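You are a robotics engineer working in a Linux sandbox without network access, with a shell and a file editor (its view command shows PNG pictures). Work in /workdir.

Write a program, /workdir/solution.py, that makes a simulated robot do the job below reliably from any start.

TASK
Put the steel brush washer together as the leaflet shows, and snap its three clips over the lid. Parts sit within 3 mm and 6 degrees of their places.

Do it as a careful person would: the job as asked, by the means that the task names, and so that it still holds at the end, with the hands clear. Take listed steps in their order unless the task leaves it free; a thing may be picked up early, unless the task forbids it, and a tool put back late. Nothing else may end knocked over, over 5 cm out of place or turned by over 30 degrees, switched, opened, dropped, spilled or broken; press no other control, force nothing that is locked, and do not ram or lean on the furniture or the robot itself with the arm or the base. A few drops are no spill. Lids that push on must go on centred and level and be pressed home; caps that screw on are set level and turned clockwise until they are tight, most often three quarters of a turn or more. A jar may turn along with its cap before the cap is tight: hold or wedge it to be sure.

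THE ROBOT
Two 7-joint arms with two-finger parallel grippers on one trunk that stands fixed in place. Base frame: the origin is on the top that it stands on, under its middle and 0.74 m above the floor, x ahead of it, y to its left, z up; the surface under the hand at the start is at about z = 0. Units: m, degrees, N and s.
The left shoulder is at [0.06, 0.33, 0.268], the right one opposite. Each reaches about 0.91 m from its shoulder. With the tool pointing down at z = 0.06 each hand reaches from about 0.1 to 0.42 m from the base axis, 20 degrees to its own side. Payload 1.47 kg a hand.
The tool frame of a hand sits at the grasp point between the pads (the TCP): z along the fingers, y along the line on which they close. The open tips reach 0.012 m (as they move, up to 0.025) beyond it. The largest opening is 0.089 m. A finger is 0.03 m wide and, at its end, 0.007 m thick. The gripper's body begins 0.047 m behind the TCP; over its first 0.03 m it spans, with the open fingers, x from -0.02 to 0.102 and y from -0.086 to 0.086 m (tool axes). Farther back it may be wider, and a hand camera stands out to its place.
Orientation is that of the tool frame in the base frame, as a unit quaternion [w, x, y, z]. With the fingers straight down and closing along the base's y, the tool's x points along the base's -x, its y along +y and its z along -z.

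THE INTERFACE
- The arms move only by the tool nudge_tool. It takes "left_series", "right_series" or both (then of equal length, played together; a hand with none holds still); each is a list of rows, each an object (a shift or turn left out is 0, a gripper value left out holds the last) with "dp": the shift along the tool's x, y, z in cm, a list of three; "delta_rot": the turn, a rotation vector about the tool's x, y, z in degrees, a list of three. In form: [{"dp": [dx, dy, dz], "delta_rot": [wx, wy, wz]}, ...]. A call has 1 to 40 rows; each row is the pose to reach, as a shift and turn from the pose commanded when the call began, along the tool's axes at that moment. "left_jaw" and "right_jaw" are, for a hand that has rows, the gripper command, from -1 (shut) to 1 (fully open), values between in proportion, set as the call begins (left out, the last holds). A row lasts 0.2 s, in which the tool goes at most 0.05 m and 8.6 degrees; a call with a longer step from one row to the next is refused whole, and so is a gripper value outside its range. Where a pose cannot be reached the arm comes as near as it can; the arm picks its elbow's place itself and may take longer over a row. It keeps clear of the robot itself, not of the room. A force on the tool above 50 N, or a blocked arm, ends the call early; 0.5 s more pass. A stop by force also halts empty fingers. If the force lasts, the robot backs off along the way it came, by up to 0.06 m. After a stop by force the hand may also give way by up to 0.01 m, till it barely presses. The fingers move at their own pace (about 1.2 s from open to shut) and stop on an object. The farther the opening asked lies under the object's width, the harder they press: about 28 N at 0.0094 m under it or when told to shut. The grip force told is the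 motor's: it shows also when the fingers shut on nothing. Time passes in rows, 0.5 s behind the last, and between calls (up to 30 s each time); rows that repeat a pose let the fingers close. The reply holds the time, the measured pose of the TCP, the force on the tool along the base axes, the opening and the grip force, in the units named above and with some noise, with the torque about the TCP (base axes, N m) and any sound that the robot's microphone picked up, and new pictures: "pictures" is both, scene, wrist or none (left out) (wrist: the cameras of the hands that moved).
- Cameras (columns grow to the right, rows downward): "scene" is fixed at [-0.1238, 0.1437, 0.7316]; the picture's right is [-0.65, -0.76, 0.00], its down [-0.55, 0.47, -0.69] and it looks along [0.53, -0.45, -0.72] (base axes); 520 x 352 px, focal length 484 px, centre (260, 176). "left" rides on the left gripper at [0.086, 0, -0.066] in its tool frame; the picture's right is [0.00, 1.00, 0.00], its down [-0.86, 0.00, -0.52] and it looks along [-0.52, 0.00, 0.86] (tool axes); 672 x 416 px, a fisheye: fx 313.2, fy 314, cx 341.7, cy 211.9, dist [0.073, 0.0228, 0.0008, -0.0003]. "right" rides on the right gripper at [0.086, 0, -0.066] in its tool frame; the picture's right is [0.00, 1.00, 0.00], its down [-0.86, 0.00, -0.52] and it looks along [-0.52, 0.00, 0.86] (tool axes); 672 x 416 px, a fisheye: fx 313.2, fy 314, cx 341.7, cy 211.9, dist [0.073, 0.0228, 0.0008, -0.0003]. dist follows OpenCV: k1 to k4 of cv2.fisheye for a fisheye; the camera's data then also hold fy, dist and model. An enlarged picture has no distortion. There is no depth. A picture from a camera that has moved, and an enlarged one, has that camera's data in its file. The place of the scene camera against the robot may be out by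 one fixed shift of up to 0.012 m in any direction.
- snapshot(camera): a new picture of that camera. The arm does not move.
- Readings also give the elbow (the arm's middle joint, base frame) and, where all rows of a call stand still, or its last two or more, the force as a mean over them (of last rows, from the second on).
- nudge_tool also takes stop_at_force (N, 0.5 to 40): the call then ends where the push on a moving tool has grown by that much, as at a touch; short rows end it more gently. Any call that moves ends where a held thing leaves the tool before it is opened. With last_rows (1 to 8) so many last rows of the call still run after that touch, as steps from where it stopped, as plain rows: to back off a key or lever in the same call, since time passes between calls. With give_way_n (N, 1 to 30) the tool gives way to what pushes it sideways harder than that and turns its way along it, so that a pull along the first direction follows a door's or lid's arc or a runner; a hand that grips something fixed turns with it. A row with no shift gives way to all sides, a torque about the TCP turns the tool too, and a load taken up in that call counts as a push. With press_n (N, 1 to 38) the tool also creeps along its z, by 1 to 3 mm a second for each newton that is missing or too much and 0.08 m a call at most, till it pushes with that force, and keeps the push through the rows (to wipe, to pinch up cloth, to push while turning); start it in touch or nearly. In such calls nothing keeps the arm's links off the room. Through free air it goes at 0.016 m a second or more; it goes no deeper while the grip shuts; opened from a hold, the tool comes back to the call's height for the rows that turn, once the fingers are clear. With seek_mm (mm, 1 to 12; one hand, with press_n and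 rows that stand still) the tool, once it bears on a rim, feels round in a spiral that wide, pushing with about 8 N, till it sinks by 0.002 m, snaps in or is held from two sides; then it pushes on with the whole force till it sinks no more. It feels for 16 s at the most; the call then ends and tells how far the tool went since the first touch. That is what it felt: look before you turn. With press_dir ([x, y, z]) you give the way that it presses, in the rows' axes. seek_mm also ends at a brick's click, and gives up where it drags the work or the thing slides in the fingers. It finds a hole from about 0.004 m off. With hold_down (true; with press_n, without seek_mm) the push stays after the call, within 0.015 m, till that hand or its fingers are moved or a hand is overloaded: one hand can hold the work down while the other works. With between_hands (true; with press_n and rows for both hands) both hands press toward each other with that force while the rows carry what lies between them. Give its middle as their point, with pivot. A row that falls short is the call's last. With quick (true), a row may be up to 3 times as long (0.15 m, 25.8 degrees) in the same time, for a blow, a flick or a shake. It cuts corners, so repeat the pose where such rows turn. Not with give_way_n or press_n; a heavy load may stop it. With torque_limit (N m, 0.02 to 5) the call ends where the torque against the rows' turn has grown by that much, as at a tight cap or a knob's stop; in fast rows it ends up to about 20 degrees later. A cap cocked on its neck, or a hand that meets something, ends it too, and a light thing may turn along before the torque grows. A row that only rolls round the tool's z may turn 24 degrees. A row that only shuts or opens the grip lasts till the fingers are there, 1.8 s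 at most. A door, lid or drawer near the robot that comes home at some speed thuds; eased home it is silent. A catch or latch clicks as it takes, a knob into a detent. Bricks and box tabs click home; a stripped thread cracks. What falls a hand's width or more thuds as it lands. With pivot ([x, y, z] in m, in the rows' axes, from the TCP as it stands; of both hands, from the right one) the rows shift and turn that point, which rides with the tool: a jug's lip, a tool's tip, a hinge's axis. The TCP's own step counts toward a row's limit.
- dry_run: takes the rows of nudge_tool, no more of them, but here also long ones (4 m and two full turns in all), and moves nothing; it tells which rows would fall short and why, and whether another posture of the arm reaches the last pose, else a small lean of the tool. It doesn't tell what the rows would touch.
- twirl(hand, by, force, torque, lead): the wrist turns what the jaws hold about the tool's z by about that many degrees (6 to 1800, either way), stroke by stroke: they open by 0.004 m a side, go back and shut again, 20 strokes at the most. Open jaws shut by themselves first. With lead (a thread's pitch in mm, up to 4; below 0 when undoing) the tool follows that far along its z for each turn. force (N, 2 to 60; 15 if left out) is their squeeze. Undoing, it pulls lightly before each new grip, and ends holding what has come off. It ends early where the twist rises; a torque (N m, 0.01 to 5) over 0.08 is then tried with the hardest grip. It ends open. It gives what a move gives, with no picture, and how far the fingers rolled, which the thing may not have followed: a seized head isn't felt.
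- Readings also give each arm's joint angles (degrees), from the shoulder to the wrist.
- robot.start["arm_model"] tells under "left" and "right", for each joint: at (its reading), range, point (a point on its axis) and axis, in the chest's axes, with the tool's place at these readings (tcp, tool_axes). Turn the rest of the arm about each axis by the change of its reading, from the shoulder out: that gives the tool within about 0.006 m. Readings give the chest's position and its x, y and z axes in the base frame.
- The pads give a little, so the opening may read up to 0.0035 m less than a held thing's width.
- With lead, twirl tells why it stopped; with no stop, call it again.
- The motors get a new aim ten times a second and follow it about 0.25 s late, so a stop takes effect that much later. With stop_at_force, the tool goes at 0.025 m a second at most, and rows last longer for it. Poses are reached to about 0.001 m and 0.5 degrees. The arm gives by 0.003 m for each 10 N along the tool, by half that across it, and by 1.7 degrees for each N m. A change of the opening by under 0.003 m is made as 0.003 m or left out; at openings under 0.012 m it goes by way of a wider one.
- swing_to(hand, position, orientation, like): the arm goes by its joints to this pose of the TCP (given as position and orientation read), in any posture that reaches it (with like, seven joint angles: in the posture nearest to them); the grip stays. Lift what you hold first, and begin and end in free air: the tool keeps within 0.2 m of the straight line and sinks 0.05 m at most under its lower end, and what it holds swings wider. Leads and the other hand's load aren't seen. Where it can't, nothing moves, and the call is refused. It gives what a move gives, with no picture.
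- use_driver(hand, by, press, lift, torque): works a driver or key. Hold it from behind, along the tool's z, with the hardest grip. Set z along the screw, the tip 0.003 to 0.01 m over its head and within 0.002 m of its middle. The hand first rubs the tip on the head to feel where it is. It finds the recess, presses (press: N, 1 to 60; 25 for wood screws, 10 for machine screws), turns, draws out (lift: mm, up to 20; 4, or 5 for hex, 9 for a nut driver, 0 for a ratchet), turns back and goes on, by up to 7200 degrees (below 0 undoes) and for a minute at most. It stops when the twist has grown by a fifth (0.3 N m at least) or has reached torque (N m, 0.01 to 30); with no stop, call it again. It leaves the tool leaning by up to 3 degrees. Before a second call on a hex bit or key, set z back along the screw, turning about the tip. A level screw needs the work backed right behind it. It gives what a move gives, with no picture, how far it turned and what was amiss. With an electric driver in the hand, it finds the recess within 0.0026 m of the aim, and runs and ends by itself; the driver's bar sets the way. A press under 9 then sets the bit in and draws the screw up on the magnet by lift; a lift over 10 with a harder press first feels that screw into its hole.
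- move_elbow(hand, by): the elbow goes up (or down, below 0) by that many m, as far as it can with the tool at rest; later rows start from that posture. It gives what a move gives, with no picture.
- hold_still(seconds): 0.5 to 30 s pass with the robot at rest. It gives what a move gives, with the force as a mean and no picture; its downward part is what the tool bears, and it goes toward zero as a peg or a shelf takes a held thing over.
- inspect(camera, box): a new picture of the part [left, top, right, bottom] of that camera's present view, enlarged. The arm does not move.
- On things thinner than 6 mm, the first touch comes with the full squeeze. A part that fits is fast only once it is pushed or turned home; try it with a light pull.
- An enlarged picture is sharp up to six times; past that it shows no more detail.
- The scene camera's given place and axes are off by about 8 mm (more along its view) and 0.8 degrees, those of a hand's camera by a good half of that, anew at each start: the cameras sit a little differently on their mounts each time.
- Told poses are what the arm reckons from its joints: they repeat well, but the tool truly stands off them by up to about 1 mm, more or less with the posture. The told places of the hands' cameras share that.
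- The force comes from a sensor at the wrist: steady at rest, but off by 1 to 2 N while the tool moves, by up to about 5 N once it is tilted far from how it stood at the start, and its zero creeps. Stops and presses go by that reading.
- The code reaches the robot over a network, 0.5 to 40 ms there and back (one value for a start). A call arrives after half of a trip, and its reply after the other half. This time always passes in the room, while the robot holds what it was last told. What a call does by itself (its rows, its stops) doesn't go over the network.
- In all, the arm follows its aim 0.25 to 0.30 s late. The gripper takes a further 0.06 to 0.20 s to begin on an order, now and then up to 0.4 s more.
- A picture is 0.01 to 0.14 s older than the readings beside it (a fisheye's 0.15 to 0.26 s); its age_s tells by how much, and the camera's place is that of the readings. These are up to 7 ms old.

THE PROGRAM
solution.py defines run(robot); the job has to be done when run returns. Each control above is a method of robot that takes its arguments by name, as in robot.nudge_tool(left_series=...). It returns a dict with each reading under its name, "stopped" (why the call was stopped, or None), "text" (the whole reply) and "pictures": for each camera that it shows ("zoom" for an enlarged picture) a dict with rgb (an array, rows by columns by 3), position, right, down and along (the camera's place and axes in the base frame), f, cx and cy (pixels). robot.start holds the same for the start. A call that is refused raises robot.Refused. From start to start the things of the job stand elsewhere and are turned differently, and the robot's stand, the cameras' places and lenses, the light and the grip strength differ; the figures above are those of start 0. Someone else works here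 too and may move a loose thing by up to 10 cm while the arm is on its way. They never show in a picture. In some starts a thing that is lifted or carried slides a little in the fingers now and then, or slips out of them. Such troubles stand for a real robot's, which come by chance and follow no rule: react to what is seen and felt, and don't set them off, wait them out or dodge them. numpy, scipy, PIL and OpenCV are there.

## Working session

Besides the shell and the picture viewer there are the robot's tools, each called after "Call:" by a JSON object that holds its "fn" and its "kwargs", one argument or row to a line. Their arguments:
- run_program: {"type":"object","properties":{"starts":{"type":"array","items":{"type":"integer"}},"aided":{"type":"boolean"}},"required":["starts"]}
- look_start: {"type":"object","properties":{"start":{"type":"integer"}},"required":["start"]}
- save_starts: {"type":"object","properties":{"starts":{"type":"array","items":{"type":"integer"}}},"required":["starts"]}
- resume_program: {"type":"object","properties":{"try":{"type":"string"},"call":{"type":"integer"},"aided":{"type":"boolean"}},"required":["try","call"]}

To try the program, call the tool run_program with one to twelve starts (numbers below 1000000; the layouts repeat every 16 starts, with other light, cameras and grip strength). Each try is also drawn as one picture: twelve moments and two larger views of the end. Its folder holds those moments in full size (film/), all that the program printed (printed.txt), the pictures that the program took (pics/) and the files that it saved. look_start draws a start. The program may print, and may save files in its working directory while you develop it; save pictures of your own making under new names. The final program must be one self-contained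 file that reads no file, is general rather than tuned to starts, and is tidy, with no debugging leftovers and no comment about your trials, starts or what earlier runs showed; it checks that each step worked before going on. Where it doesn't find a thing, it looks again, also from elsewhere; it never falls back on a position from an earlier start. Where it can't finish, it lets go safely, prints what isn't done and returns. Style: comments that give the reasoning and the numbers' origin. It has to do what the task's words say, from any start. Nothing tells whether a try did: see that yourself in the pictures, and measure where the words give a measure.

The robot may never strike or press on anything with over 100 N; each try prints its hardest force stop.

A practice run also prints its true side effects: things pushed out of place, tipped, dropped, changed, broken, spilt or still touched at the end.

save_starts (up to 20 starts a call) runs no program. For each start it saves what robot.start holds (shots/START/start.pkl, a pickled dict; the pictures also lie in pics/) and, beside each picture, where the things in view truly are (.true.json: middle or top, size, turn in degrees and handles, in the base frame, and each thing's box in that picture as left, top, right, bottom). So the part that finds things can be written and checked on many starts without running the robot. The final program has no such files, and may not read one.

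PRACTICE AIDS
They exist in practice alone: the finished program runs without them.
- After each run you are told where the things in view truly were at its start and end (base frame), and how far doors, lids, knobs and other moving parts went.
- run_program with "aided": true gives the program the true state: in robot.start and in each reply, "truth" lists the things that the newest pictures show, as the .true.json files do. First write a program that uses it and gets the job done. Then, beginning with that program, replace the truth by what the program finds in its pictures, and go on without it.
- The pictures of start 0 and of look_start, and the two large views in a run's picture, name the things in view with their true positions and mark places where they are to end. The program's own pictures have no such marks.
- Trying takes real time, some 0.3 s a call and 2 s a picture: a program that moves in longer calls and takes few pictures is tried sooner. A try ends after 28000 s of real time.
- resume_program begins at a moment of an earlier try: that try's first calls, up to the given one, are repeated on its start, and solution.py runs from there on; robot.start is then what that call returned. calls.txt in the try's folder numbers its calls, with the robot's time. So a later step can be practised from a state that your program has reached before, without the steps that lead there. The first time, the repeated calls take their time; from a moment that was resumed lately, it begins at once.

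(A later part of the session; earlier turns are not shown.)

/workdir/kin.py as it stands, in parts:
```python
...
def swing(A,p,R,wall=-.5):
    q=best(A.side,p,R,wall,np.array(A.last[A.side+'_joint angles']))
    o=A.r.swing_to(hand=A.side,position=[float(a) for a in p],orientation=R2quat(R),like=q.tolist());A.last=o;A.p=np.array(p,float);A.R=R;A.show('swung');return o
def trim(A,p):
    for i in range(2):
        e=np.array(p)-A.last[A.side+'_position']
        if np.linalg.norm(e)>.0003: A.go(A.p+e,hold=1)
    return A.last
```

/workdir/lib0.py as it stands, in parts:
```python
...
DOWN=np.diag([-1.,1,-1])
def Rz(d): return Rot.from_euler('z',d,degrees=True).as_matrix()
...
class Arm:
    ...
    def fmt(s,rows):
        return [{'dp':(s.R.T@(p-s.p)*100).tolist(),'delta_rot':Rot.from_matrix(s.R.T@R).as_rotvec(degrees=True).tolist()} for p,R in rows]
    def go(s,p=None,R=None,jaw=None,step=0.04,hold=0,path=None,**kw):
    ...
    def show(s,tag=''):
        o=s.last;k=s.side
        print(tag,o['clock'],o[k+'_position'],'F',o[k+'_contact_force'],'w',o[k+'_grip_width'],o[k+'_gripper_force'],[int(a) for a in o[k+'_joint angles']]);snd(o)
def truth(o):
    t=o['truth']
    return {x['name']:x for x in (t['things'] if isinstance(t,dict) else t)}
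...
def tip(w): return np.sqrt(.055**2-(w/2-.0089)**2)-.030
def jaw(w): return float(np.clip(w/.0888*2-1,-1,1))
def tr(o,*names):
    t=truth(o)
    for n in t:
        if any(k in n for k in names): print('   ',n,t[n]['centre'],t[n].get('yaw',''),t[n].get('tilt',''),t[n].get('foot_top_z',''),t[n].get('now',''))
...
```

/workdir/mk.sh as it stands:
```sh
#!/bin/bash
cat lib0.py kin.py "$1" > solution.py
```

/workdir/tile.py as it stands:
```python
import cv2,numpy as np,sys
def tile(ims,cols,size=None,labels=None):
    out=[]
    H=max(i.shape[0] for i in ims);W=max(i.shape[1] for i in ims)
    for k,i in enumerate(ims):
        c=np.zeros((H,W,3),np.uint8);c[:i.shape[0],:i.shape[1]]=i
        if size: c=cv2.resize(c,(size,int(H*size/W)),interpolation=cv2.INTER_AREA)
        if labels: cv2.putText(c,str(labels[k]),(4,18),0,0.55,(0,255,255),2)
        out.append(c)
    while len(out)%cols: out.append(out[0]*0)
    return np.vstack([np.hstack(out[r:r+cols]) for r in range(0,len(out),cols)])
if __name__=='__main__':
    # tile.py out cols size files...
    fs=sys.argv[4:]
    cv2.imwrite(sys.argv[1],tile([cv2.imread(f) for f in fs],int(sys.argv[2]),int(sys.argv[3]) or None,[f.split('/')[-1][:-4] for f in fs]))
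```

```bash
cd /workdir && cat > e9.py <<'EOF'
EZ=np.array([0,0,1.])
def lifter(pot,az,s,flip,w=.045,g=25,psi=45,D=.014):
    a,g,psi=np.radians([az,g,psi]);er=np.array([np.cos(a),np.sin(a),0]);et=s*np.cross(EZ,er)
    nh=et*np.cos(psi)+er*np.sin(psi);n=nh*np.cos(g)+EZ*np.sin(g);z=nh*np.sin(g)-EZ*np.cos(g);y=flip*n
    R=np.stack([np.cross(y,z),y,z],1);al=er*np.cos(psi)-et*np.sin(psi)
    def at(r,h,back=0): return np.array([*pot,0])+er*r+EZ*h-et*(.0075+back)+al*.015+n*w/2-z*(tip(w)-D)
    return R,at
def run(robot):
    A=Arm(robot,'right');A.show()
    pot=np.array([0.2915,-0.059]);R=A.R
    done=False
    for s in (1,-1):
      for flip in (1,-1):
        R,at=lifter(pot,163.9,s,flip)
        o=robot.dry_run(right_series=A.fmt([(at(.052,.12,.012),R),(at(.052,.032,.012),R)]))
        print(s,flip,R[:,2].round(2),o['text'][:600])
    for s,flip in ((1,-1),(-1,1),(-1,-1),(1,1)):
        R,at=lifter(pot,163.9,s,flip)
        try:
            swing(A,at(.052,.12,.012),R);print('using',s,flip);break
        except robot.Refused as e: print(s,flip,e)
    A.go(at(.052,.032,.012));trim(A,at(.052,.032,.012));o=A.go(pictures='both');A.show('beside');tr(o,'second')
    o=A.go(at(.052,.032),step=.005,pictures='wrist');A.show('under');tr(o,'second','steel')
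    for r,h in((.055,.04),(.057,.049),(.053,.057),(.049,.061),(.046,.063),(.044,.064)):
        o=A.go(at(r,h),step=.004,pictures='both',hold=3);A.show('lift');tr(o,'second','steel')
    o=A.go(at(.05,.064,.012),step=.005,hold=8,pictures='both');A.show('off');tr(o,'second','steel')
EOF
./mk.sh e9.py
```

```text
(no output)
```

Call:
{"fn": "resume_program", "kwargs": {
  "try": "010_start2",
  "call": 63,
  "aided": true
}}

```text
start 2: the program ran to its end; ended at 120 s after 18 calls; force stops 0; side effects: none; picture: runs/011_start2/film.png
truly, at the start (base frame, m): steel brush washer middle [0.295, -0.057, 0.033], turned 134.0 degrees; sieve basket middle [0.409, -0.327, 0.025], turned 80.0 degrees; blue scrubber middle [0.301, -0.386, 0.023], turned -131.0 degrees; orange sealing ring middle [0.182, -0.202, 0.018], turned -79.0 degrees; brush washer lid middle [0.395, -0.183, 0.015], turned -161.0 degrees; first toggle clip middle [0.332, -0.021, 0.033], turned to 115.0 degrees (shut 0.0, open 115.0); third toggle clip middle [0.305, -0.112, 0.033], turned to 115.0 degrees (shut 0.0, open 115.0); second toggle clip middle [0.24, -0.043, 0.033], turned to 115.0 degrees (shut 0.0, open 115.0); draining tray middle [0.229, -0.233, 0.007], turned -79.0 degrees; brush washer leaflet middle [0.626, -0.266, 0.133], turned -89.0 degrees; violet watercolour pan middle [0.307, 0.127, 0.012], turned -96.0 degrees; three well mixing dish middle [0.377, 0.197, 0.014], turned -90.0 degrees; black watercolour pan middle [0.307, 0.176, 0.012], turned -87.0 degrees; scarlet watercolour pan middle [0.243, 0.127, 0.012], turned -85.0 degrees; large pan tray middle [0.315, 0.197, 0.005], turned -90.0 degrees; sky watercolour pan middle [0.243, 0.173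, 0.012], turned -96.0 degrees
truly, at the end (base frame, m): steel brush washer middle [0.295, -0.055, 0.033], turned 132.0 degrees; sieve basket middle [0.292, -0.058, 0.031], turned 79.0 degrees; blue scrubber middle [0.292, -0.058, 0.033], turned -132.0 degrees; orange sealing ring middle [0.292, -0.058, 0.064], turned -80.0 degrees; brush washer lid middle [0.292, -0.058, 0.075], turned -163.0 degrees; second toggle clip middle [0.238, -0.04, 0.043], turned to 86.1 degrees (shut 0.0, open 115.0); third toggle clip middle [0.304, -0.111, 0.033], turned to 115.0 degrees (shut 0.0, open 115.0); first toggle clip middle [0.333, -0.021, 0.033], turned to 115.0 degrees (shut 0.0, open 115.0); draining tray middle [0.229, -0.233, 0.007], turned -79.0 degrees; scarlet watercolour pan middle [0.243, 0.127, 0.012], turned -85.0 degrees; violet watercolour pan middle [0.307, 0.127, 0.012], turned -96.0 degrees; sky watercolour pan middle [0.243, 0.173, 0.012], turned -96.0 degrees; black watercolour pan middle [0.307, 0.176, 0.012], turned -87.0 degrees; large pan tray middle [0.315, 0.197, 0.005], turned -90.0 degrees; cobalt watercolour pan middle [0.243, 0.22, 0.012], turned -93.0 degrees; maroon watercolour pan middle [0.307, 0.221, 0.012], turned -92.0 degrees
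truly, parts that move: first toggle clip turns from 0 (shut) to 115 (open) degrees: 115 at the start, 115 to 115 on the way, 115 at the end; third toggle clip turns from 0 (shut) to 115 (open) degrees: 115 at the start, 115 to 115 on the way, 115 at the end; second toggle clip turns from 0 (shut) to 115 (open) degrees: 115 at the start, 86.1 to 115 on the way, 86.1 at the end
 -0.1] w 0.0435 0.1 [82, 15, -38, 115, -168, -52, -52]
1 1 [-0.37 -0.2  -0.91] every row is in reach
1 -1 [-0.37 -0.2  -0.91] every row is in reach
-1 1 [-0.2   0.37 -0.91] every row is in reach
-1 -1 [-0.2   0.37 -0.91] every row is in reach
best [  67.   33.  -18.   99. -161.  -75.  102.] 0.115 0.248
1 -1 it found no way there; nothing moved
best [  85.    2.  -51.  139. -141.  -45.  -24.] 0.111 0.184
swung 102.5 [0.2151, -0.0564, 0.1379] F [0.0, -0.3, 0.0] w 0.0435 0.0 [76, 1, -42, 138, -141, -44, -23]
using -1 1
beside 106.6 [0.2148, -0.0559, 0.05] F [0.1, 0.0, 0.0] w 0.0435 0.1 [70, 17, -41, 146, -114, -40, -57]
    second toggle clip [0.239, -0.044, 0.033]    115.0
under 107.8 [0.2183, -0.0448, 0.0499] F [-0.3, -0.2, 0.0] w 0.0435 0.1 [71, 18, -40, 144, -114, -41, -55]
    steel brush washer [0.294, -0.056, 0.033] 134.0 0 [0.0, 0.066] 
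    second toggle clip [0.239, -0.044, 0.033]    115.0
lift 109.6 [0.2157, -0.0442, 0.0583] F [-0.1, -0.3, -0.2] w 0.0435 0.1 [72, 17, -41, 144, -116, -41, -52]
    steel brush washer [0.294, -0.056, 0.033] 133.0 0 [0.0, 0.066] 
    second toggle clip [0.238, -0.042, 0.037]    103.9
lift 111.3 [0.2141, -0.0435, 0.0671] F [-0.1, -0.2, -0.1] w 0.0435 0.0 [73, 15, -42, 143, -119, -41, -49]
    steel brush washer [0.294, -0.056, 0.033] 133.0 0 [0.0, 0.066] 
    second toggle clip [0.237, -0.041, 0.042]    89.3
lift 113.2 [0.2178, -0.0445, 0.0744] F [-0.3, -0.6, -0.3] w 0.0435 0.2 [74, 14, -43, 142, -121, -42, -46]
    steel brush washer [0.295, -0.055, 0.033] 132.0 0 [0.0, 0.066] 
    second toggle clip [0.238, -0.04, 0.043]    86.1
lift 114.7 [0.2214, -0.0453, 0.0787] F [-0.3, -0.2, -0.2] w 0.0435 0.0 [74, 14, -43, 141, -122, -42, -45]
    steel brush washer [0.295, -0.055, 0.033] 132.0 0 [0.0, 0.066] 
    second toggle clip [0.238, -0.04, 0.043]    86.1
lift 116.1 [0.2245, -0.0467, 0.0807] F [-0.2, -0.2, -0.2] w 0.0435 0.0 [74, 14, -44, 141, -123, -43, -45]
    steel brush washer [0.295, -0.055, 0.033] 132.0 0 [0.0, 0.066] 
    second toggle clip [0.238, -0.04, 0.043]    86.1
lift 117.5 [0.2266, -0.0473, 0.0818] F [-0.1, -0.1, -0.4] w 0.0435 0.0 [74, 14, -44, 140, -123, -43, -44]
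    steel brush washer [0.295, -0.055, 0.033] 132.0 0 [0.0, 0.066] 
    second toggle clip [0.238, -0.04, 0.043]    86.1
off 120.3 [0.2173, -0.0568, 0.0815] F [-0.1, -0.1, -0.2] w 0.0435 0.0 [74, 12, -44, 143, -124, -41, -45]
    steel brush washer [0.295, -0.055, 0.033] 132.0 0 [0.0, 0.066] 
    second toggle clip [0.238, -0.04, 0.043]    86.1
```

```bash
cd /workdir && ls runs/011_start2/pics/*.png | xargs -n1 basename | tr '\n' ' '; python3 tile.py pics/a.png 3 560 $(ls runs/011_start2/pics/*right.png | tail -9)
```

```text
083_right.png 094_right.png 094_scene.png 095_right.png 096_right.png 096_scene.png 097_right.png 097_scene.png 098_right.png 098_scene.png 099_right.png 099_scene.png 100_right.png 100_scene.png 101_right.png 101_scene.png 102_right.png 102_scene.png 
```

View /workdir/pics/a.png

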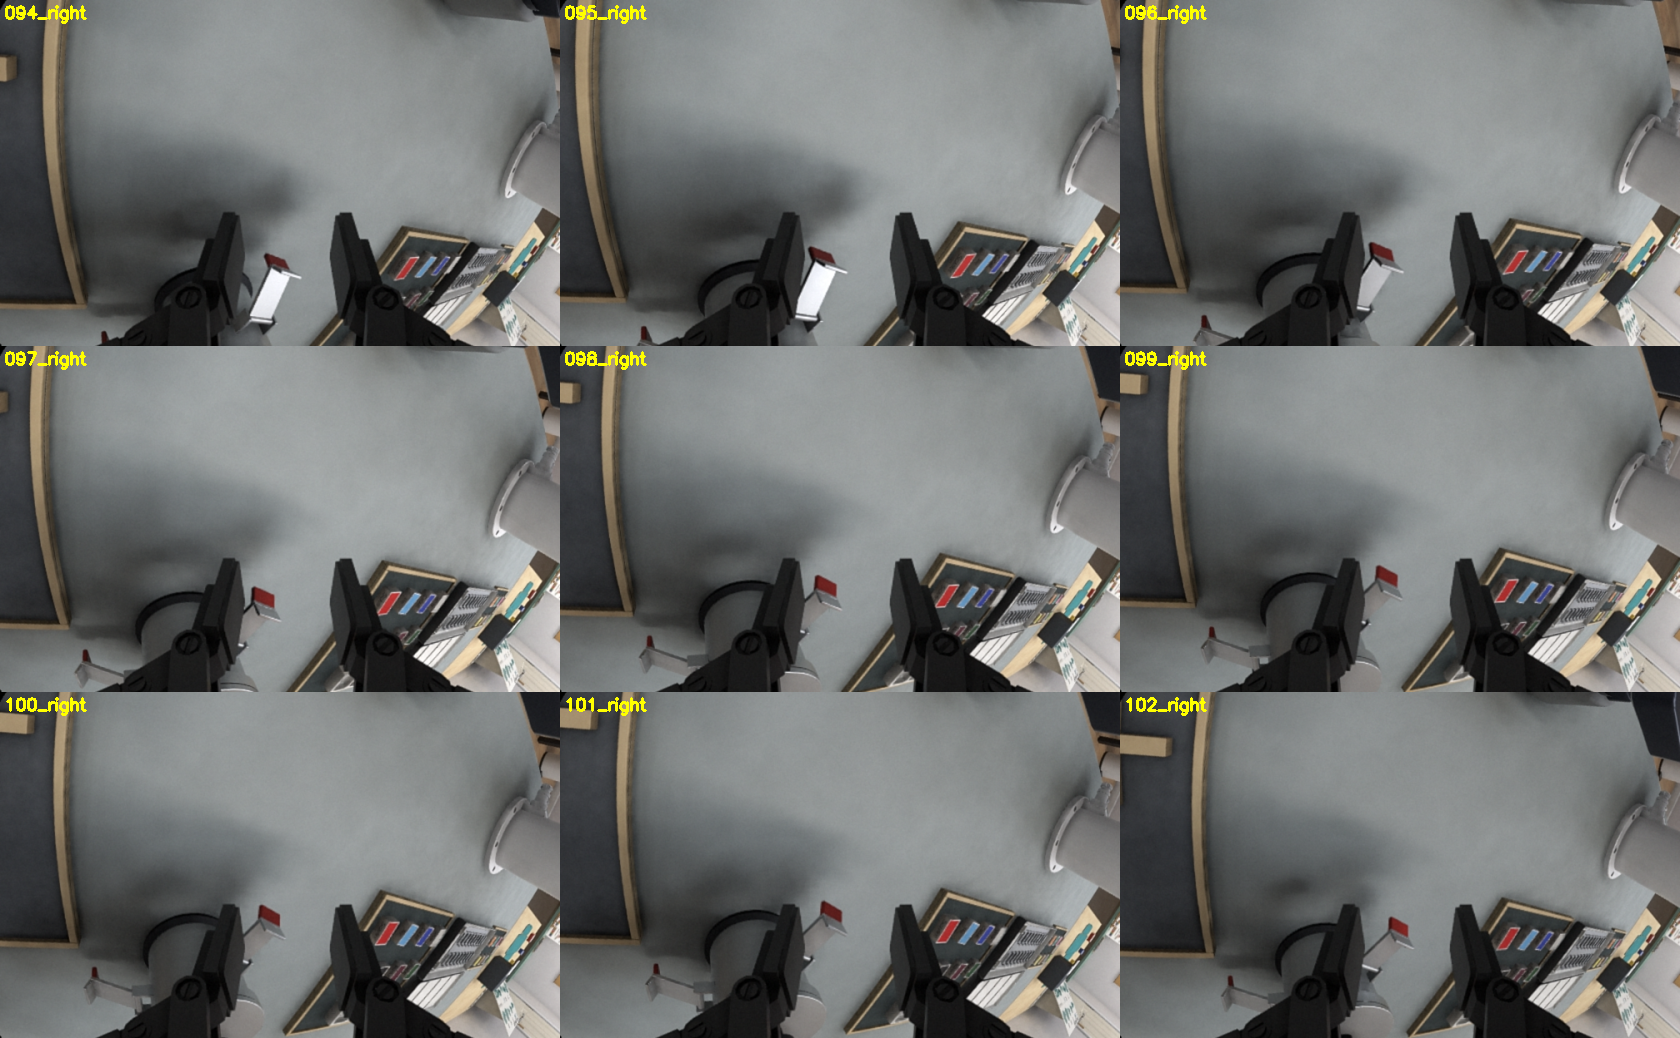

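```bash
cd /workdir
cat > e10.py <<'EOF'
EZ=np.array([0,0,1.])
def clip_pose(pot,az,flip,th,lam,thm):
    # hand pose with clip at th, hand leaning lam; grip defined at mid-stage thm (lam=0)
    a=np.radians(az);er=np.array([np.cos(a),np.sin(a),0]);et=np.cross(EZ,er)
    u=lambda d: er*np.sin(np.radians(d))+EZ*np.cos(np.radians(d))
    piv=np.array([*pot,.042])+er*.039
    z=-u(lam);y=flip*et;R=np.stack([np.cross(y,z),y,z],1)
    p=piv+.0285*u(th)+.006*u(lam+90)+(tip(.014)-.008)*u(lam)
    return p,R
def clipth(o,n):
    t=truth(o)
    return [t[k]['now'] for k in t if n in k]
def run(robot):
    A=Arm(robot,'right');A.show()
    pot=np.array([0.2915,-0.059]);az=163.9
    for flip in (1,-1):
        p,R=clip_pose(pot,az,flip,115,17,98)
        print(flip,R.round(2))
        try:
            swing(A,p+[0,0,.09],R);print('using',flip);break
        except robot.Refused as e: print(flip,e)
    A.go(jaw=jaw(.03),hold=4)
    for th0,l0,l1 in ((115,17,-17),(81,17,-17),(47,20,-20)):
        p,R=clip_pose(pot,az,flip,th0,l0,0)
        A.go(p,R,step=.02);trim(A,p);o=A.go(pictures='wrist');A.show('around');tr(o,'second')
        o=A.go(jaw=jaw(.012),hold=5,pictures='wrist');A.show('grip');tr(o,'second','steel')
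        d=A.p-p
        n=1 if th0>50 else 4
        L=np.linspace(l0,l1,n+1)
        for a,b in zip(L[:-1],L[1:]):
            path=[clip_pose(pot,az,flip,th0+l-l0,l,0) for l in np.linspace(a,b,int(abs(a-b)/3)+2)[1:]]
            o=A.go(path=[(p+d,R) for p,R in path],hold=3,pictures='wrist');A.show('turned');print(o['right_moment']);tr(o,'second','steel')
        o=A.go(jaw=jaw(.03),hold=5,pictures='wrist');A.show('open');tr(o,'second','steel')
    o=A.go(A.p+[0,0,.06],pictures='both');tr(o,'second','steel','lid')
EOF
./mk.sh e10.py
```

```text
(no output)
```

Call:
{"fn": "resume_program", "kwargs": {
  "try": "010_start2",
  "call": 63,
  "aided": true
}}

```text
start 2: the program ran to its end; ended at 146 s after 25 calls; force stops 0; side effects: none; picture: runs/012_start2/film.png
truly, at the start (base frame, m): steel brush washer middle [0.295, -0.057, 0.033], turned 134.0 degrees; sieve basket middle [0.409, -0.327, 0.025], turned 80.0 degrees; blue scrubber middle [0.301, -0.386, 0.023], turned -131.0 degrees; orange sealing ring middle [0.182, -0.202, 0.018], turned -79.0 degrees; brush washer lid middle [0.395, -0.183, 0.015], turned -161.0 degrees; first toggle clip middle [0.332, -0.021, 0.033], turned to 115.0 degrees (shut 0.0, open 115.0); third toggle clip middle [0.305, -0.112, 0.033], turned to 115.0 degrees (shut 0.0, open 115.0); second toggle clip middle [0.24, -0.043, 0.033], turned to 115.0 degrees (shut 0.0, open 115.0); draining tray middle [0.229, -0.233, 0.007], turned -79.0 degrees; brush washer leaflet middle [0.626, -0.266, 0.133], turned -89.0 degrees; violet watercolour pan middle [0.307, 0.127, 0.012], turned -96.0 degrees; three well mixing dish middle [0.377, 0.197, 0.014], turned -90.0 degrees; black watercolour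 pan middle [0.307, 0.176, 0.012], turned -87.0 degrees; scarlet watercolour pan middle [0.243, 0.127, 0.012], turned -85.0 degrees; large pan tray middle [0.315, 0.197, 0.005], turned -90.0 degrees; sky watercolour pan middle [0.243, 0.173, 0.012], turned -96.0 degrees
truly, at the end (base frame, m): steel brush washer middle [0.294, -0.058, 0.033], turned 134.0 degrees; brush washer lid middle [0.291, -0.06, 0.075], turned -161.0 degrees; second toggle clip middle [0.251, -0.048, 0.061], turned to 13.5 degrees (shut 0.0, open 115.0); first toggle clip middle [0.331, -0.022, 0.033], turned to 115.0 degrees (shut 0.0, open 115.0); third toggle clip middle [0.305, -0.113, 0.033], turned to 115.0 degrees (shut 0.0, open 115.0); scarlet watercolour pan middle [0.243, 0.127, 0.012], turned -85.0 degrees; violet watercolour pan middle [0.307, 0.127, 0.012], turned -96.0 degrees; draining tray middle [0.229, -0.233, 0.007], turned -79.0 degrees; sky watercolour pan middle [0.243, 0.173, 0.012], turned -96.0 degrees; black watercolour pan middle [0.307, 0.176, 0.012], turned -87.0 degrees; large pan tray middle [0.315, 0.197, 0.005], turned -90.0 degrees; cobalt watercolour pan middle [0.243, 0.22, 0.012], turned -93.0 degrees; maroon watercolour pan middle [0.307, 0.221, 0.012], turned -92.0 degrees; three well mixing dish middle [0.377, 0.197, 0.014], turned -90.0 degrees; forest watercolour pan middle [0.307, 0.265, 0.012], turned -97.0 degrees; white watercolour pan middle [0.243, 0.266, 0.012], turned -86.0 degrees
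truly, parts that move: first toggle clip turns from 0 (shut) to 115 (open) degrees: 115 at the start, 115 to 115 on the way, 115 at the end; third toggle clip turns from 0 (shut) to 115 (open) degrees: 115 at the start, 115 to 115 on the way, 115 at the end; second toggle clip turns from 0 (shut) to 115 (open) degrees: 115 at the start, 13.3 to 115 on the way, 13.5 at the end
61, -0.0379, 0.0609] F [0.0, 0.0, 0.1] w 0.0165 16.8 [129, 33, -66, 128, -157, -37, -114]
    steel brush washer [0.293, -0.057, 0.033] 135.0 0 [0.0, 0.066] 
    second toggle clip [0.236, -0.044, 0.044]    83.0
turned 126.6 [0.2333, -0.0417, 0.0796] F [-2.4, 0.7, 1.4] w 0.0159 16.6 [83, 29, -47, 122, -137, -57, -156]
[0.09, 0.04, 0.02]
    steel brush washer [0.293, -0.057, 0.033] 134.0 0 [0.0, 0.066] 
    second toggle clip [0.24, -0.045, 0.054]    50.9
open 128.8 [0.2332, -0.0418, 0.0786] F [-0.2, -0.1, -0.1] w 0.0305 0.1 [83, 29, -47, 122, -136, -56, -156]
    steel brush washer [0.294, -0.057, 0.033] 134.0 0 [0.0, 0.066] 
    second toggle clip [0.24, -0.045, 0.054]    50.9
around 132.1 [0.2229, -0.0395, 0.0753] F [0.1, 0.1, -0.1] w 0.0305 0.0 [134, 35, -72, 127, -157, -39, -115]
    second toggle clip [0.24, -0.045, 0.054]    50.9
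grip 134.5 [0.2229, -0.0394, 0.0753] F [-0.1, -0.1, 0.0] w 0.0159 16.8 [134, 35, -72, 127, -157, -39, -115]
    steel brush washer [0.293, -0.057, 0.033] 134.0 0 [0.0, 0.066] 
    second toggle clip [0.24, -0.045, 0.054]    50.9
turned 136.5 [0.2285, -0.0411, 0.0804] F [-0.9, 1.6, 1.6] w 0.0159 17.3 [122, 28, -67, 127, -155, -40, -124]
[-0.02, -0.04, 0.05]
    steel brush washer [0.294, -0.058, 0.033] 134.0 0 [0.0, 0.066] 
    second toggle clip [0.242, -0.046, 0.057]    41.7
turned 138.5 [0.2357, -0.0434, 0.0849] F [-0.4, 0.4, 3.6] w 0.0159 17.4 [106, 24, -59, 125, -149, -45, -137]
[-0.05, -0.08, 0.0]
    steel brush washer [0.294, -0.058, 0.033] 134.0 0 [0.0, 0.066] 
    second toggle clip [0.245, -0.047, 0.059]    32.2
turned 140.5 [0.2428, -0.0455, 0.088] F [-0.3, -0.9, 2.6] w 0.0159 17.7 [91, 26, -52, 122, -142, -53, -149]
[0.03, -0.05, -0.05]
    steel brush washer [0.294, -0.058, 0.033] 134.0 0 [0.0, 0.066] 
    second toggle clip [0.248, -0.048, 0.06]    23.0
turned 142.5 [0.2506, -0.0475, 0.0894] F [-0.9, -1.4, 4.2] w 0.0159 17.4 [79, 31, -47, 119, -136, -62, -159]
[0.03, -0.04, -0.06]
    steel brush washer [0.294, -0.058, 0.033] 134.0 0 [0.0, 0.066] 
    second toggle clip [0.251, -0.048, 0.061]    13.3
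open 145.1 [0.2506, -0.0476, 0.0894] F [-0.1, -0.1, -0.1] w 0.0305 0.1 [79, 31, -47, 119, -136, -62, -159]
    steel brush washer [0.294, -0.058, 0.033] 134.0 0 [0.0, 0.066] 
    second toggle clip [0.251, -0.048, 0.061]    13.5
    steel brush washer [0.294, -0.058, 0.033] 134.0 0 [0.0, 0.066] 
    brush washer lid [0.291, -0.06, 0.075] -161.0 0 [0.06, 0.09] 
    second toggle clip [0.251, -0.048, 0.061]    13.5
```

```bash
cd /workdir && head -30 runs/012_start2/printed.txt; python3 tile.py pics/a.png 4 450 $(ls runs/012_start2/pics/*right.png | tail -16)
```

```text
 101.1 [0.2905, -0.0593, 0.1477] F [-0.1, 0.0, -0.1] w 0.0435 0.1 [82, 15, -38, 115, -168, -52, -52]
1 [[ 0.92 -0.28  0.28]
 [-0.27 -0.96 -0.08]
 [ 0.29  0.   -0.96]]
best [ 141.   30.  -81.  125. -162.  -48. -114.] 0.063 0.222
swung 103.1 [0.2193, -0.0378, 0.1348] F [-0.1, -0.1, -0.1] w 0.0435 0.0 [140, 28, -80, 124, -163, -47, -112]
using 1
around 109.5 [0.219, -0.0374, 0.0447] F [0.1, 0.0, 0.0] w 0.0297 0.0 [127, 36, -66, 128, -152, -35, -119]
    second toggle clip [0.239, -0.044, 0.033]    115.0
grip 111.7 [0.2193, -0.0377, 0.0446] F [-0.2, -0.4, 0.0] w 0.0159 16.7 [127, 36, -66, 128, -152, -35, -119]
    steel brush washer [0.294, -0.056, 0.033] 135.0 0 [0.0, 0.066] 
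    second toggle clip [0.238, -0.044, 0.033]    115.0
turned 115.3 [0.2266, -0.0399, 0.0646] F [-0.7, -0.3, 1.4] w 0.0159 17.4 [83, 30, -46, 123, -134, -55, -157]
[0.06, -0.06, -0.01]
    steel brush washer [0.293, -0.057, 0.033] 134.0 0 [0.0, 0.066] 
    second toggle clip [0.236, -0.043, 0.044]    82.6
open 117.3 [0.2266, -0.0399, 0.0645] F [-0.2, 0.0, -0.2] w 0.0305 0.0 [83, 30, -46, 123, -134, -55, -157]
    steel brush washer [0.293, -0.057, 0.033] 134.0 0 [0.0, 0.066] 
    second toggle clip [0.236, -0.043, 0.044]    82.7
around 120.6 [0.2169, -0.0373, 0.061] F [0.1, 0.0, -0.1] w 0.0305 0.0 [129, 33, -66, 128, -157, -37, -115]
    second toggle clip [0.236, -0.043, 0.044]    82.7
grip 123.0 [0.2161, -0.0379, 0.0609] F [0.0, 0.0, 0.1] w 0.0165 16.8 [129, 33, -66, 128, -157, -37, -114]
    steel brush washer [0.293, -0.057, 0.033] 135.0 0 [0.0, 0.066] 
    second toggle clip [0.236, -0.044, 0.044]    83.0
turned 126.6 [0.2333, -0.0417, 0.0796] F [-2.4, 0.7, 1.4] w 0.0159 16.6 [83, 29, -47, 122, -137, -57, -156]
[0.09, 0.04, 0.02]
    steel brush washer [0.293, -0.057, 0.033] 134.0 0 [0.0, 0.066] 
    second toggle clip [0.24, -0.045, 0.054]    50.9
open 128.8 [0.2332, -0.0418, 0.0786] F [-0.2, -0.1, -0.1] w 0.0305 0.1 [83, 29, -47, 122, -136, -56, -156]
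    steel brush washer [0.294, -0.057, 0.033] 134.0 0 [0.0, 0.066] 
```

View /workdir/pics/a.png

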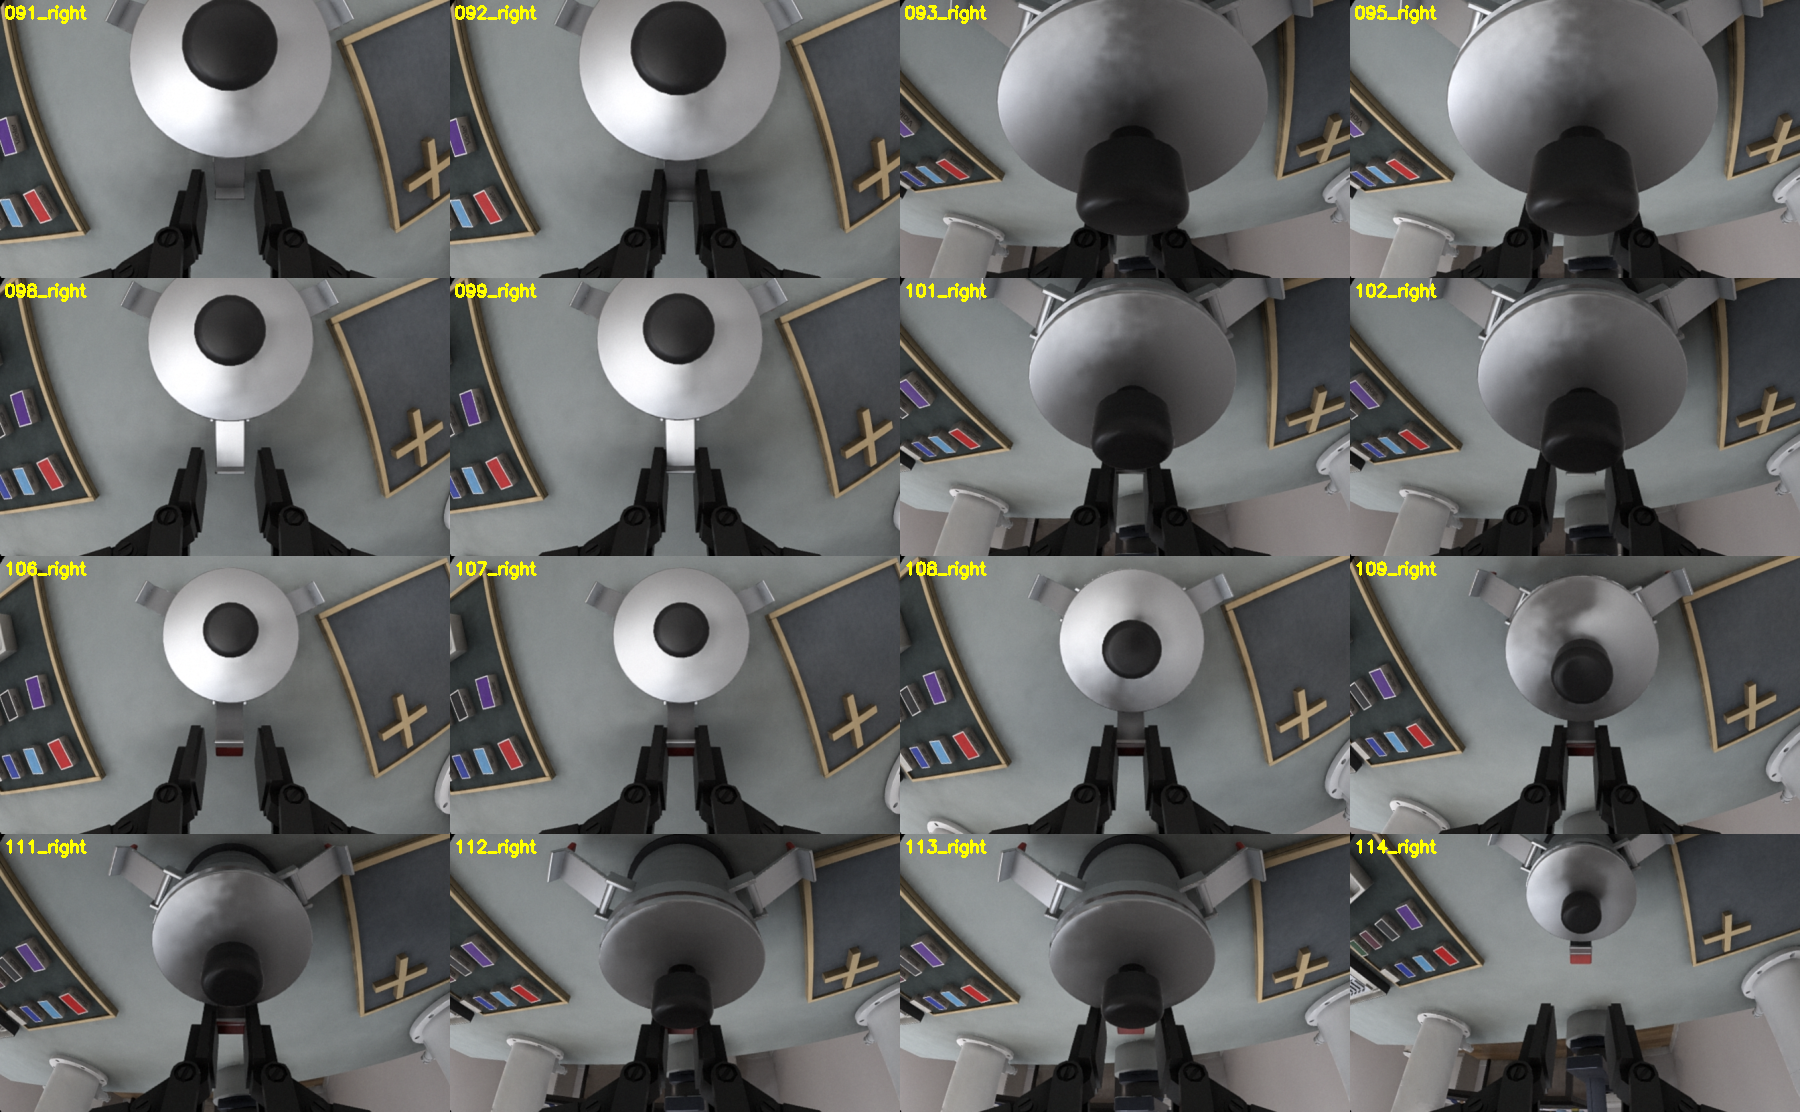

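```bash
cd /workdir && tail -2 runs/012_start2/calls.txt
cat > e11.py <<'EOF'
EZ=np.array([0,0,1.])
def clip_pose(pot,az,flip,th,lam,thm):
    a=np.radians(az);er=np.array([np.cos(a),np.sin(a),0]);et=np.cross(EZ,er)
    u=lambda d: er*np.sin(np.radians(d))+EZ*np.cos(np.radians(d))
    piv=np.array([*pot,.042])+er*.039
    z=-u(lam);y=flip*et;R=np.stack([np.cross(y,z),y,z],1)
    p=piv+.0285*u(th)+.012*u(lam+90)+(tip(.014)-.008)*u(lam)
    return p,R
def run(robot):
    A=Arm(robot,'right');A.show()
    pot=np.array([0.2908,-0.0600]);az=163.9;flip=1
    th0,l0,l1=13.5,5,-7
    p,R=clip_pose(pot,az,flip,th0,l0,0)
    A.go(p+[0,0,.03],R);A.go(p,R,step=.02);trim(A,p);o=A.go(pictures='wrist');A.show('around');tr(o,'second')
    o=A.go(jaw=jaw(.012),hold=5);A.show('grip')
    d=A.p-p
    for l in (2,-1,-4,-7):
        p,R=clip_pose(pot,az,flip,th0+l-l0,l,0)
        o=A.go(p+d,R,hold=3,pictures='wrist');A.show('turned');print(o['right_moment']);tr(o,'second','steel','lid')
    o=A.go(jaw=jaw(.03),hold=5,pictures='wrist');A.show('open');tr(o,'second','steel')
    o=A.go(A.p+[0,0,.06],jaw=1,pictures='wrist');tr(o,'second','steel','lid')
    a=np.radians(az);er=np.array([np.cos(a),np.sin(a),0])
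    R=Rz(az-90)@DOWN
    p=np.array([*pot,0])+er*.0097
    A.go(p+EZ*.13,R);A.show()
    A.go(p+EZ*.095);trim(A,p+EZ*.095);o=A.go(pictures='wrist');tr(o,'second','steel')
    o=A.go(p+EZ*.074,stop_at_force=4,pictures='wrist');A.show('down');tr(o,'second','steel')
    for w in (.084,.08,.076,.07,.06,0):
        o=A.go(jaw=jaw(w),hold=4,pictures='wrist');A.show('pinch');tr(o,'second','steel','lid')
    o=A.go(jaw=1,hold=4,pictures='wrist');A.show('open');tr(o,'second','steel','lid')
    o=A.go(p+EZ*.14,pictures='both');tr(o,'second','steel','lid')
EOF
./mk.sh e11.py
```

```text
87 145.1 s nudge_tool
88 146.1 s nudge_tool
```

Call:
{"fn": "resume_program", "kwargs": {
  "try": "012_start2",
  "call": 88,
  "aided": true
}}

```text
start 2: the program ran to its end; ended at 183 s after 25 calls; force stops 0; side effects: none; picture: runs/013_start2/film.png
truly, at the start (base frame, m): steel brush washer middle [0.295, -0.057, 0.033], turned 134.0 degrees; sieve basket middle [0.409, -0.327, 0.025], turned 80.0 degrees; blue scrubber middle [0.301, -0.386, 0.023], turned -131.0 degrees; orange sealing ring middle [0.182, -0.202, 0.018], turned -79.0 degrees; brush washer lid middle [0.395, -0.183, 0.015], turned -161.0 degrees; first toggle clip middle [0.332, -0.021, 0.033], turned to 115.0 degrees (shut 0.0, open 115.0); third toggle clip middle [0.305, -0.112, 0.033], turned to 115.0 degrees (shut 0.0, open 115.0); second toggle clip middle [0.24, -0.043, 0.033], turned to 115.0 degrees (shut 0.0, open 115.0); draining tray middle [0.229, -0.233, 0.007], turned -79.0 degrees; brush washer leaflet middle [0.626, -0.266, 0.133], turned -89.0 degrees; violet watercolour pan middle [0.307, 0.127, 0.012], turned -96.0 degrees; three well mixing dish middle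 [0.377, 0.197, 0.014], turned -90.0 degrees; black watercolour pan middle [0.307, 0.176, 0.012], turned -87.0 degrees; scarlet watercolour pan middle [0.243, 0.127, 0.012], turned -85.0 degrees; large pan tray middle [0.315, 0.197, 0.005], turned -90.0 degrees; sky watercolour pan middle [0.243, 0.173, 0.012], turned -96.0 degrees
truly, at the end (base frame, m): steel brush washer middle [0.292, -0.058, 0.033], turned 134.0 degrees; brush washer lid middle [0.289, -0.061, 0.075], turned -161.0 degrees; second toggle clip middle [0.251, -0.049, 0.062], turned to 7.2 degrees (shut 0.0, open 115.0); first toggle clip middle [0.33, -0.022, 0.033], turned to 115.0 degrees (shut 0.0, open 115.0); third toggle clip middle [0.303, -0.114, 0.033], turned to 115.0 degrees (shut 0.0, open 115.0); violet watercolour pan middle [0.307, 0.127, 0.012], turned -96.0 degrees; scarlet watercolour pan middle [0.243, 0.127, 0.012], turned -85.0 degrees; draining tray middle [0.229, -0.233, 0.007], turned -79.0 degrees; sky watercolour pan middle [0.243, 0.173, 0.012], turned -96.0 degrees; black watercolour pan middle [0.307, 0.176, 0.012], turned -87.0 degrees; large pan tray middle [0.315, 0.197, 0.005], turned -90.0 degrees; three well mixing dish middle [0.377, 0.197, 0.014], turned -90.0 degrees; maroon watercolour pan middle [0.307, 0.221, 0.012], turned -92.0 degrees; cobalt watercolour pan middle [0.243, 0.22, 0.012], turned -93.0 degrees; forest watercolour pan middle [0.307, 0.265, 0.012], turned -97.0 degrees; white watercolour pan middle [0.243, 0.266, 0.012], turned -86.0 degrees
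truly, parts that move: first toggle clip turns from 0 (shut) to 115 (open) degrees: 115 at the start, 115 to 115 on the way, 115 at the end; third toggle clip turns from 0 (shut) to 115 (open) degrees: 115 at the start, 115 to 115 on the way, 115 at the end; second toggle clip turns from 0 (shut) to 115 (open) degrees: 115 at the start, 4.8 to 115 on the way, 7.2 at the end
 [0.253, -0.05, 0.062]    7.2
down 170.1 [0.2814, -0.058, 0.0743] F [0.5, -0.6, -0.1] w 0.0888 0.5 [103, 36, -69, 124, -134, -51, -67]
    steel brush washer [0.294, -0.059, 0.033] 134.0 0 [0.0, 0.066] 
    second toggle clip [0.253, -0.05, 0.062]    7.2
pinch 171.8 [0.2818, -0.0581, 0.0745] F [1.9, -0.6, 0.7] w 0.0845 1.4 [103, 36, -69, 124, -134, -51, -67]
    steel brush washer [0.293, -0.059, 0.033] 134.0 0 [0.0, 0.066] 
    brush washer lid [0.289, -0.061, 0.075] -161.0 0 [0.06, 0.09] 
    second toggle clip [0.252, -0.05, 0.062]    7.2
pinch 173.6 [0.2825, -0.0581, 0.0751] F [1.8, -1.9, 3.5] w 0.0821 16.7 [103, 36, -69, 124, -134, -51, -67]
    steel brush washer [0.292, -0.058, 0.033] 134.0 0 [0.0, 0.066] 
    brush washer lid [0.289, -0.061, 0.075] -161.0 0 [0.06, 0.09] 
    second toggle clip [0.252, -0.049, 0.062]    5.8
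pinch 175.2 [0.2824, -0.0581, 0.0751] F [1.8, -1.8, 3.4] w 0.0821 16.5 [103, 36, -69, 124, -134, -51, -67]
    steel brush washer [0.292, -0.058, 0.033] 134.0 0 [0.0, 0.066] 
    brush washer lid [0.289, -0.061, 0.075] -161.0 0 [0.06, 0.09] 
    second toggle clip [0.252, -0.049, 0.062]    5.8
pinch 176.8 [0.2825, -0.058, 0.0755] F [1.9, -1.9, 3.8] w 0.0815 25.7 [103, 36, -69, 124, -134, -51, -67]
    steel brush washer [0.292, -0.058, 0.033] 134.0 0 [0.0, 0.066] 
    brush washer lid [0.288, -0.06, 0.075] -161.0 0 [0.06, 0.09] 
    second toggle clip [0.252, -0.049, 0.062]    4.8
pinch 178.4 [0.2824, -0.0579, 0.0755] F [1.7, -1.7, 3.7] w 0.0815 25.8 [103, 36, -69, 124, -134, -51, -67]
    steel brush washer [0.292, -0.058, 0.033] 134.0 0 [0.0, 0.066] 
    brush washer lid [0.288, -0.06, 0.075] -161.0 0 [0.06, 0.09] 
    second toggle clip [0.252, -0.049, 0.062]    4.8
pinch 180.0 [0.2824, -0.0578, 0.0755] F [1.7, -1.6, 3.8] w 0.0815 26.1 [103, 36, -69, 124, -134, -51, -67]
    steel brush washer [0.292, -0.058, 0.033] 134.0 0 [0.0, 0.066] 
    brush washer lid [0.288, -0.06, 0.075] -161.0 0 [0.06, 0.09] 
    second toggle clip [0.252, -0.049, 0.062]    4.8
open 182.2 [0.2824, -0.0579, 0.0756] F [0.0, 0.0, -0.1] w 0.0888 0.0 [103, 36, -69, 124, -134, -51, -67]
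    steel brush washer [0.292, -0.058, 0.033] 134.0 0 [0.0, 0.066] 
    brush washer lid [0.289, -0.061, 0.075] -161.0 0 [0.06, 0.09] 
    second toggle clip [0.251, -0.049, 0.062]    7.2
    steel brush washer [0.292, -0.058, 0.033] 134.0 0 [0.0, 0.066] 
    brush washer lid [0.289, -0.061, 0.075] -161.0 0 [0.06, 0.09] 
    second toggle clip [0.251, -0.049, 0.062]    7.2
```

```bash
cd /workdir && head -42 runs/013_start2/printed.txt; python3 tile.py pics/a.png 4 450 $(ls runs/013_start2/pics/*right.png | tail -16); tail -26 runs/013_start2/calls.txt | tr '\n' ';'
```

```text
 146.1 [0.2502, -0.0475, 0.1476] F [-0.3, 0.0, -0.1] w 0.0305 0.1 [83, 24, -50, 116, -143, -67, -151]
around 150.4 [0.2342, -0.0435, 0.0854] F [-0.1, -0.1, 0.0] w 0.0305 0.1 [110, 22, -58, 125, -158, -42, -125]
    second toggle clip [0.251, -0.048, 0.061]    13.5
grip 152.6 [0.2343, -0.0435, 0.0866] F [-0.7, -0.5, 2.8] w 0.0159 17.6 [110, 22, -58, 125, -158, -42, -125]
turned 153.9 [0.2365, -0.0441, 0.0879] F [-0.2, 1.8, 1.3] w 0.0159 17.6 [105, 22, -55, 125, -156, -43, -129]
[0.0, 0.0, 0.06]
    steel brush washer [0.294, -0.058, 0.033] 135.0 0 [0.0, 0.066] 
    brush washer lid [0.291, -0.061, 0.075] -160.0 0 [0.06, 0.09] 
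    second toggle clip [0.252, -0.049, 0.062]    10.2
turned 155.3 [0.2387, -0.0453, 0.0886] F [1.6, 0.1, 0.9] w 0.0159 17.3 [101, 22, -53, 124, -153, -45, -133]
[-0.05, -0.12, 0.04]
    steel brush washer [0.294, -0.059, 0.033] 134.0 0 [0.0, 0.066] 
    brush washer lid [0.291, -0.061, 0.075] -161.0 0 [0.06, 0.09] 
    second toggle clip [0.253, -0.05, 0.062]    7.2
turned 156.7 [0.2401, -0.0456, 0.0895] F [-1.8, 0.1, 2.7] w 0.0159 17.4 [96, 22, -51, 123, -150, -47, -137]
[0.02, -0.09, 0.01]
    steel brush washer [0.294, -0.059, 0.033] 134.0 0 [0.0, 0.066] 
    brush washer lid [0.291, -0.061, 0.075] -161.0 0 [0.06, 0.09] 
    second toggle clip [0.253, -0.05, 0.062]    6.9
turned 158.1 [0.2415, -0.0459, 0.0899] F [-2.0, 0.8, 2.7] w 0.0159 17.8 [92, 23, -50, 123, -148, -49, -142]
[-0.01, -0.05, 0.02]
    steel brush washer [0.294, -0.059, 0.033] 134.0 0 [0.0, 0.066] 
    brush washer lid [0.291, -0.061, 0.075] -161.0 0 [0.06, 0.09] 
    second toggle clip [0.253, -0.05, 0.062]    6.8
open 160.3 [0.2436, -0.0465, 0.0891] F [-0.1, 0.0, -0.2] w 0.0305 0.1 [91, 23, -49, 122, -148, -50, -142]
    steel brush washer [0.294, -0.059, 0.033] 134.0 0 [0.0, 0.066] 
    second toggle clip [0.253, -0.05, 0.062]    7.2
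    steel brush washer [0.294, -0.059, 0.033] 134.0 0 [0.0, 0.066] 
    brush washer lid [0.291, -0.061, 0.075] -161.0 0 [0.06, 0.09] 
    second toggle clip [0.253, -0.05, 0.062]    7.2
 164.8 [0.2814, -0.0578, 0.1296] F [0.1, 0.0, -0.1] w 0.0888 0.0 [110, 32, -77, 121, -141, -57, -61]
    steel brush washer [0.294, -0.059, 0.033] 134.0 0 [0.0, 0.066] 
    second toggle clip [0.253, -0.05, 0.062]    7.2
down 170.1 [0.2814, -0.058, 0.0743] F [0.5, -0.6, -0.1] w 0.0888 0.5 [103, 36, -69, 124, -134, -51, -67]
    steel brush washer [0.294, -0.059, 0.033] 134.0 0 [0.0, 0.066] 
    second toggle clip [0.253, -0.05, 0.062]    7.2
pinch 171.8 [0.2818, -0.0581, 0.0745] F [1.9, -0.6, 0.7] w 0.0845 1.4 [103, 36, -69, 124, -134, -51, -67]
    steel brush washer [0.293, -0.059, 0.033] 134.0 0 [0.0, 0.066] 
    brush washer lid [0.289, -0.061, 0.075] -161.0 0 [0.06, 0.09] 
    second toggle clip [0.252, -0.05, 0.062]    7.2
pinch 173.6 [0.2825, -0.0581, 0.0751] F [1.8, -1.9, 3.5] w 0.0821 16.7 [103, 36, -69, 124, -134, -51, -67]
    steel brush washer [0.292, -0.058, 0.033] 134.0 0 [0.0, 0.066] 
88 146.1 s nudge_tool;89 147.6 s nudge_tool;90 148.6 s nudge_tool;91 149.6 s nudge_tool;92 150.4 s nudge_tool;93 152.6 s nudge_tool;94 153.9 s nudge_tool;95 155.3 s nudge_tool;96 156.7 s nudge_tool;97 158.1 s nudge_tool;98 160.3 s nudge_tool;99 161.8 s nudge_tool;100 164.8 s nudge_tool;101 165.8 s nudge_tool;102 166.7 s nudge_tool;103 167.7 s nudge_tool;104 168.5 s nudge_tool;105 170.1 s nudge_tool;106 171.8 s nudge_tool;107 173.6 s nudge_tool;108 175.2 s nudge_tool;109 176.8 s nudge_tool;110 178.4 s nudge_tool;111 180.0 s nudge_tool;112 182.2 s nudge_tool;113 183.2 s nudge_tool;
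```

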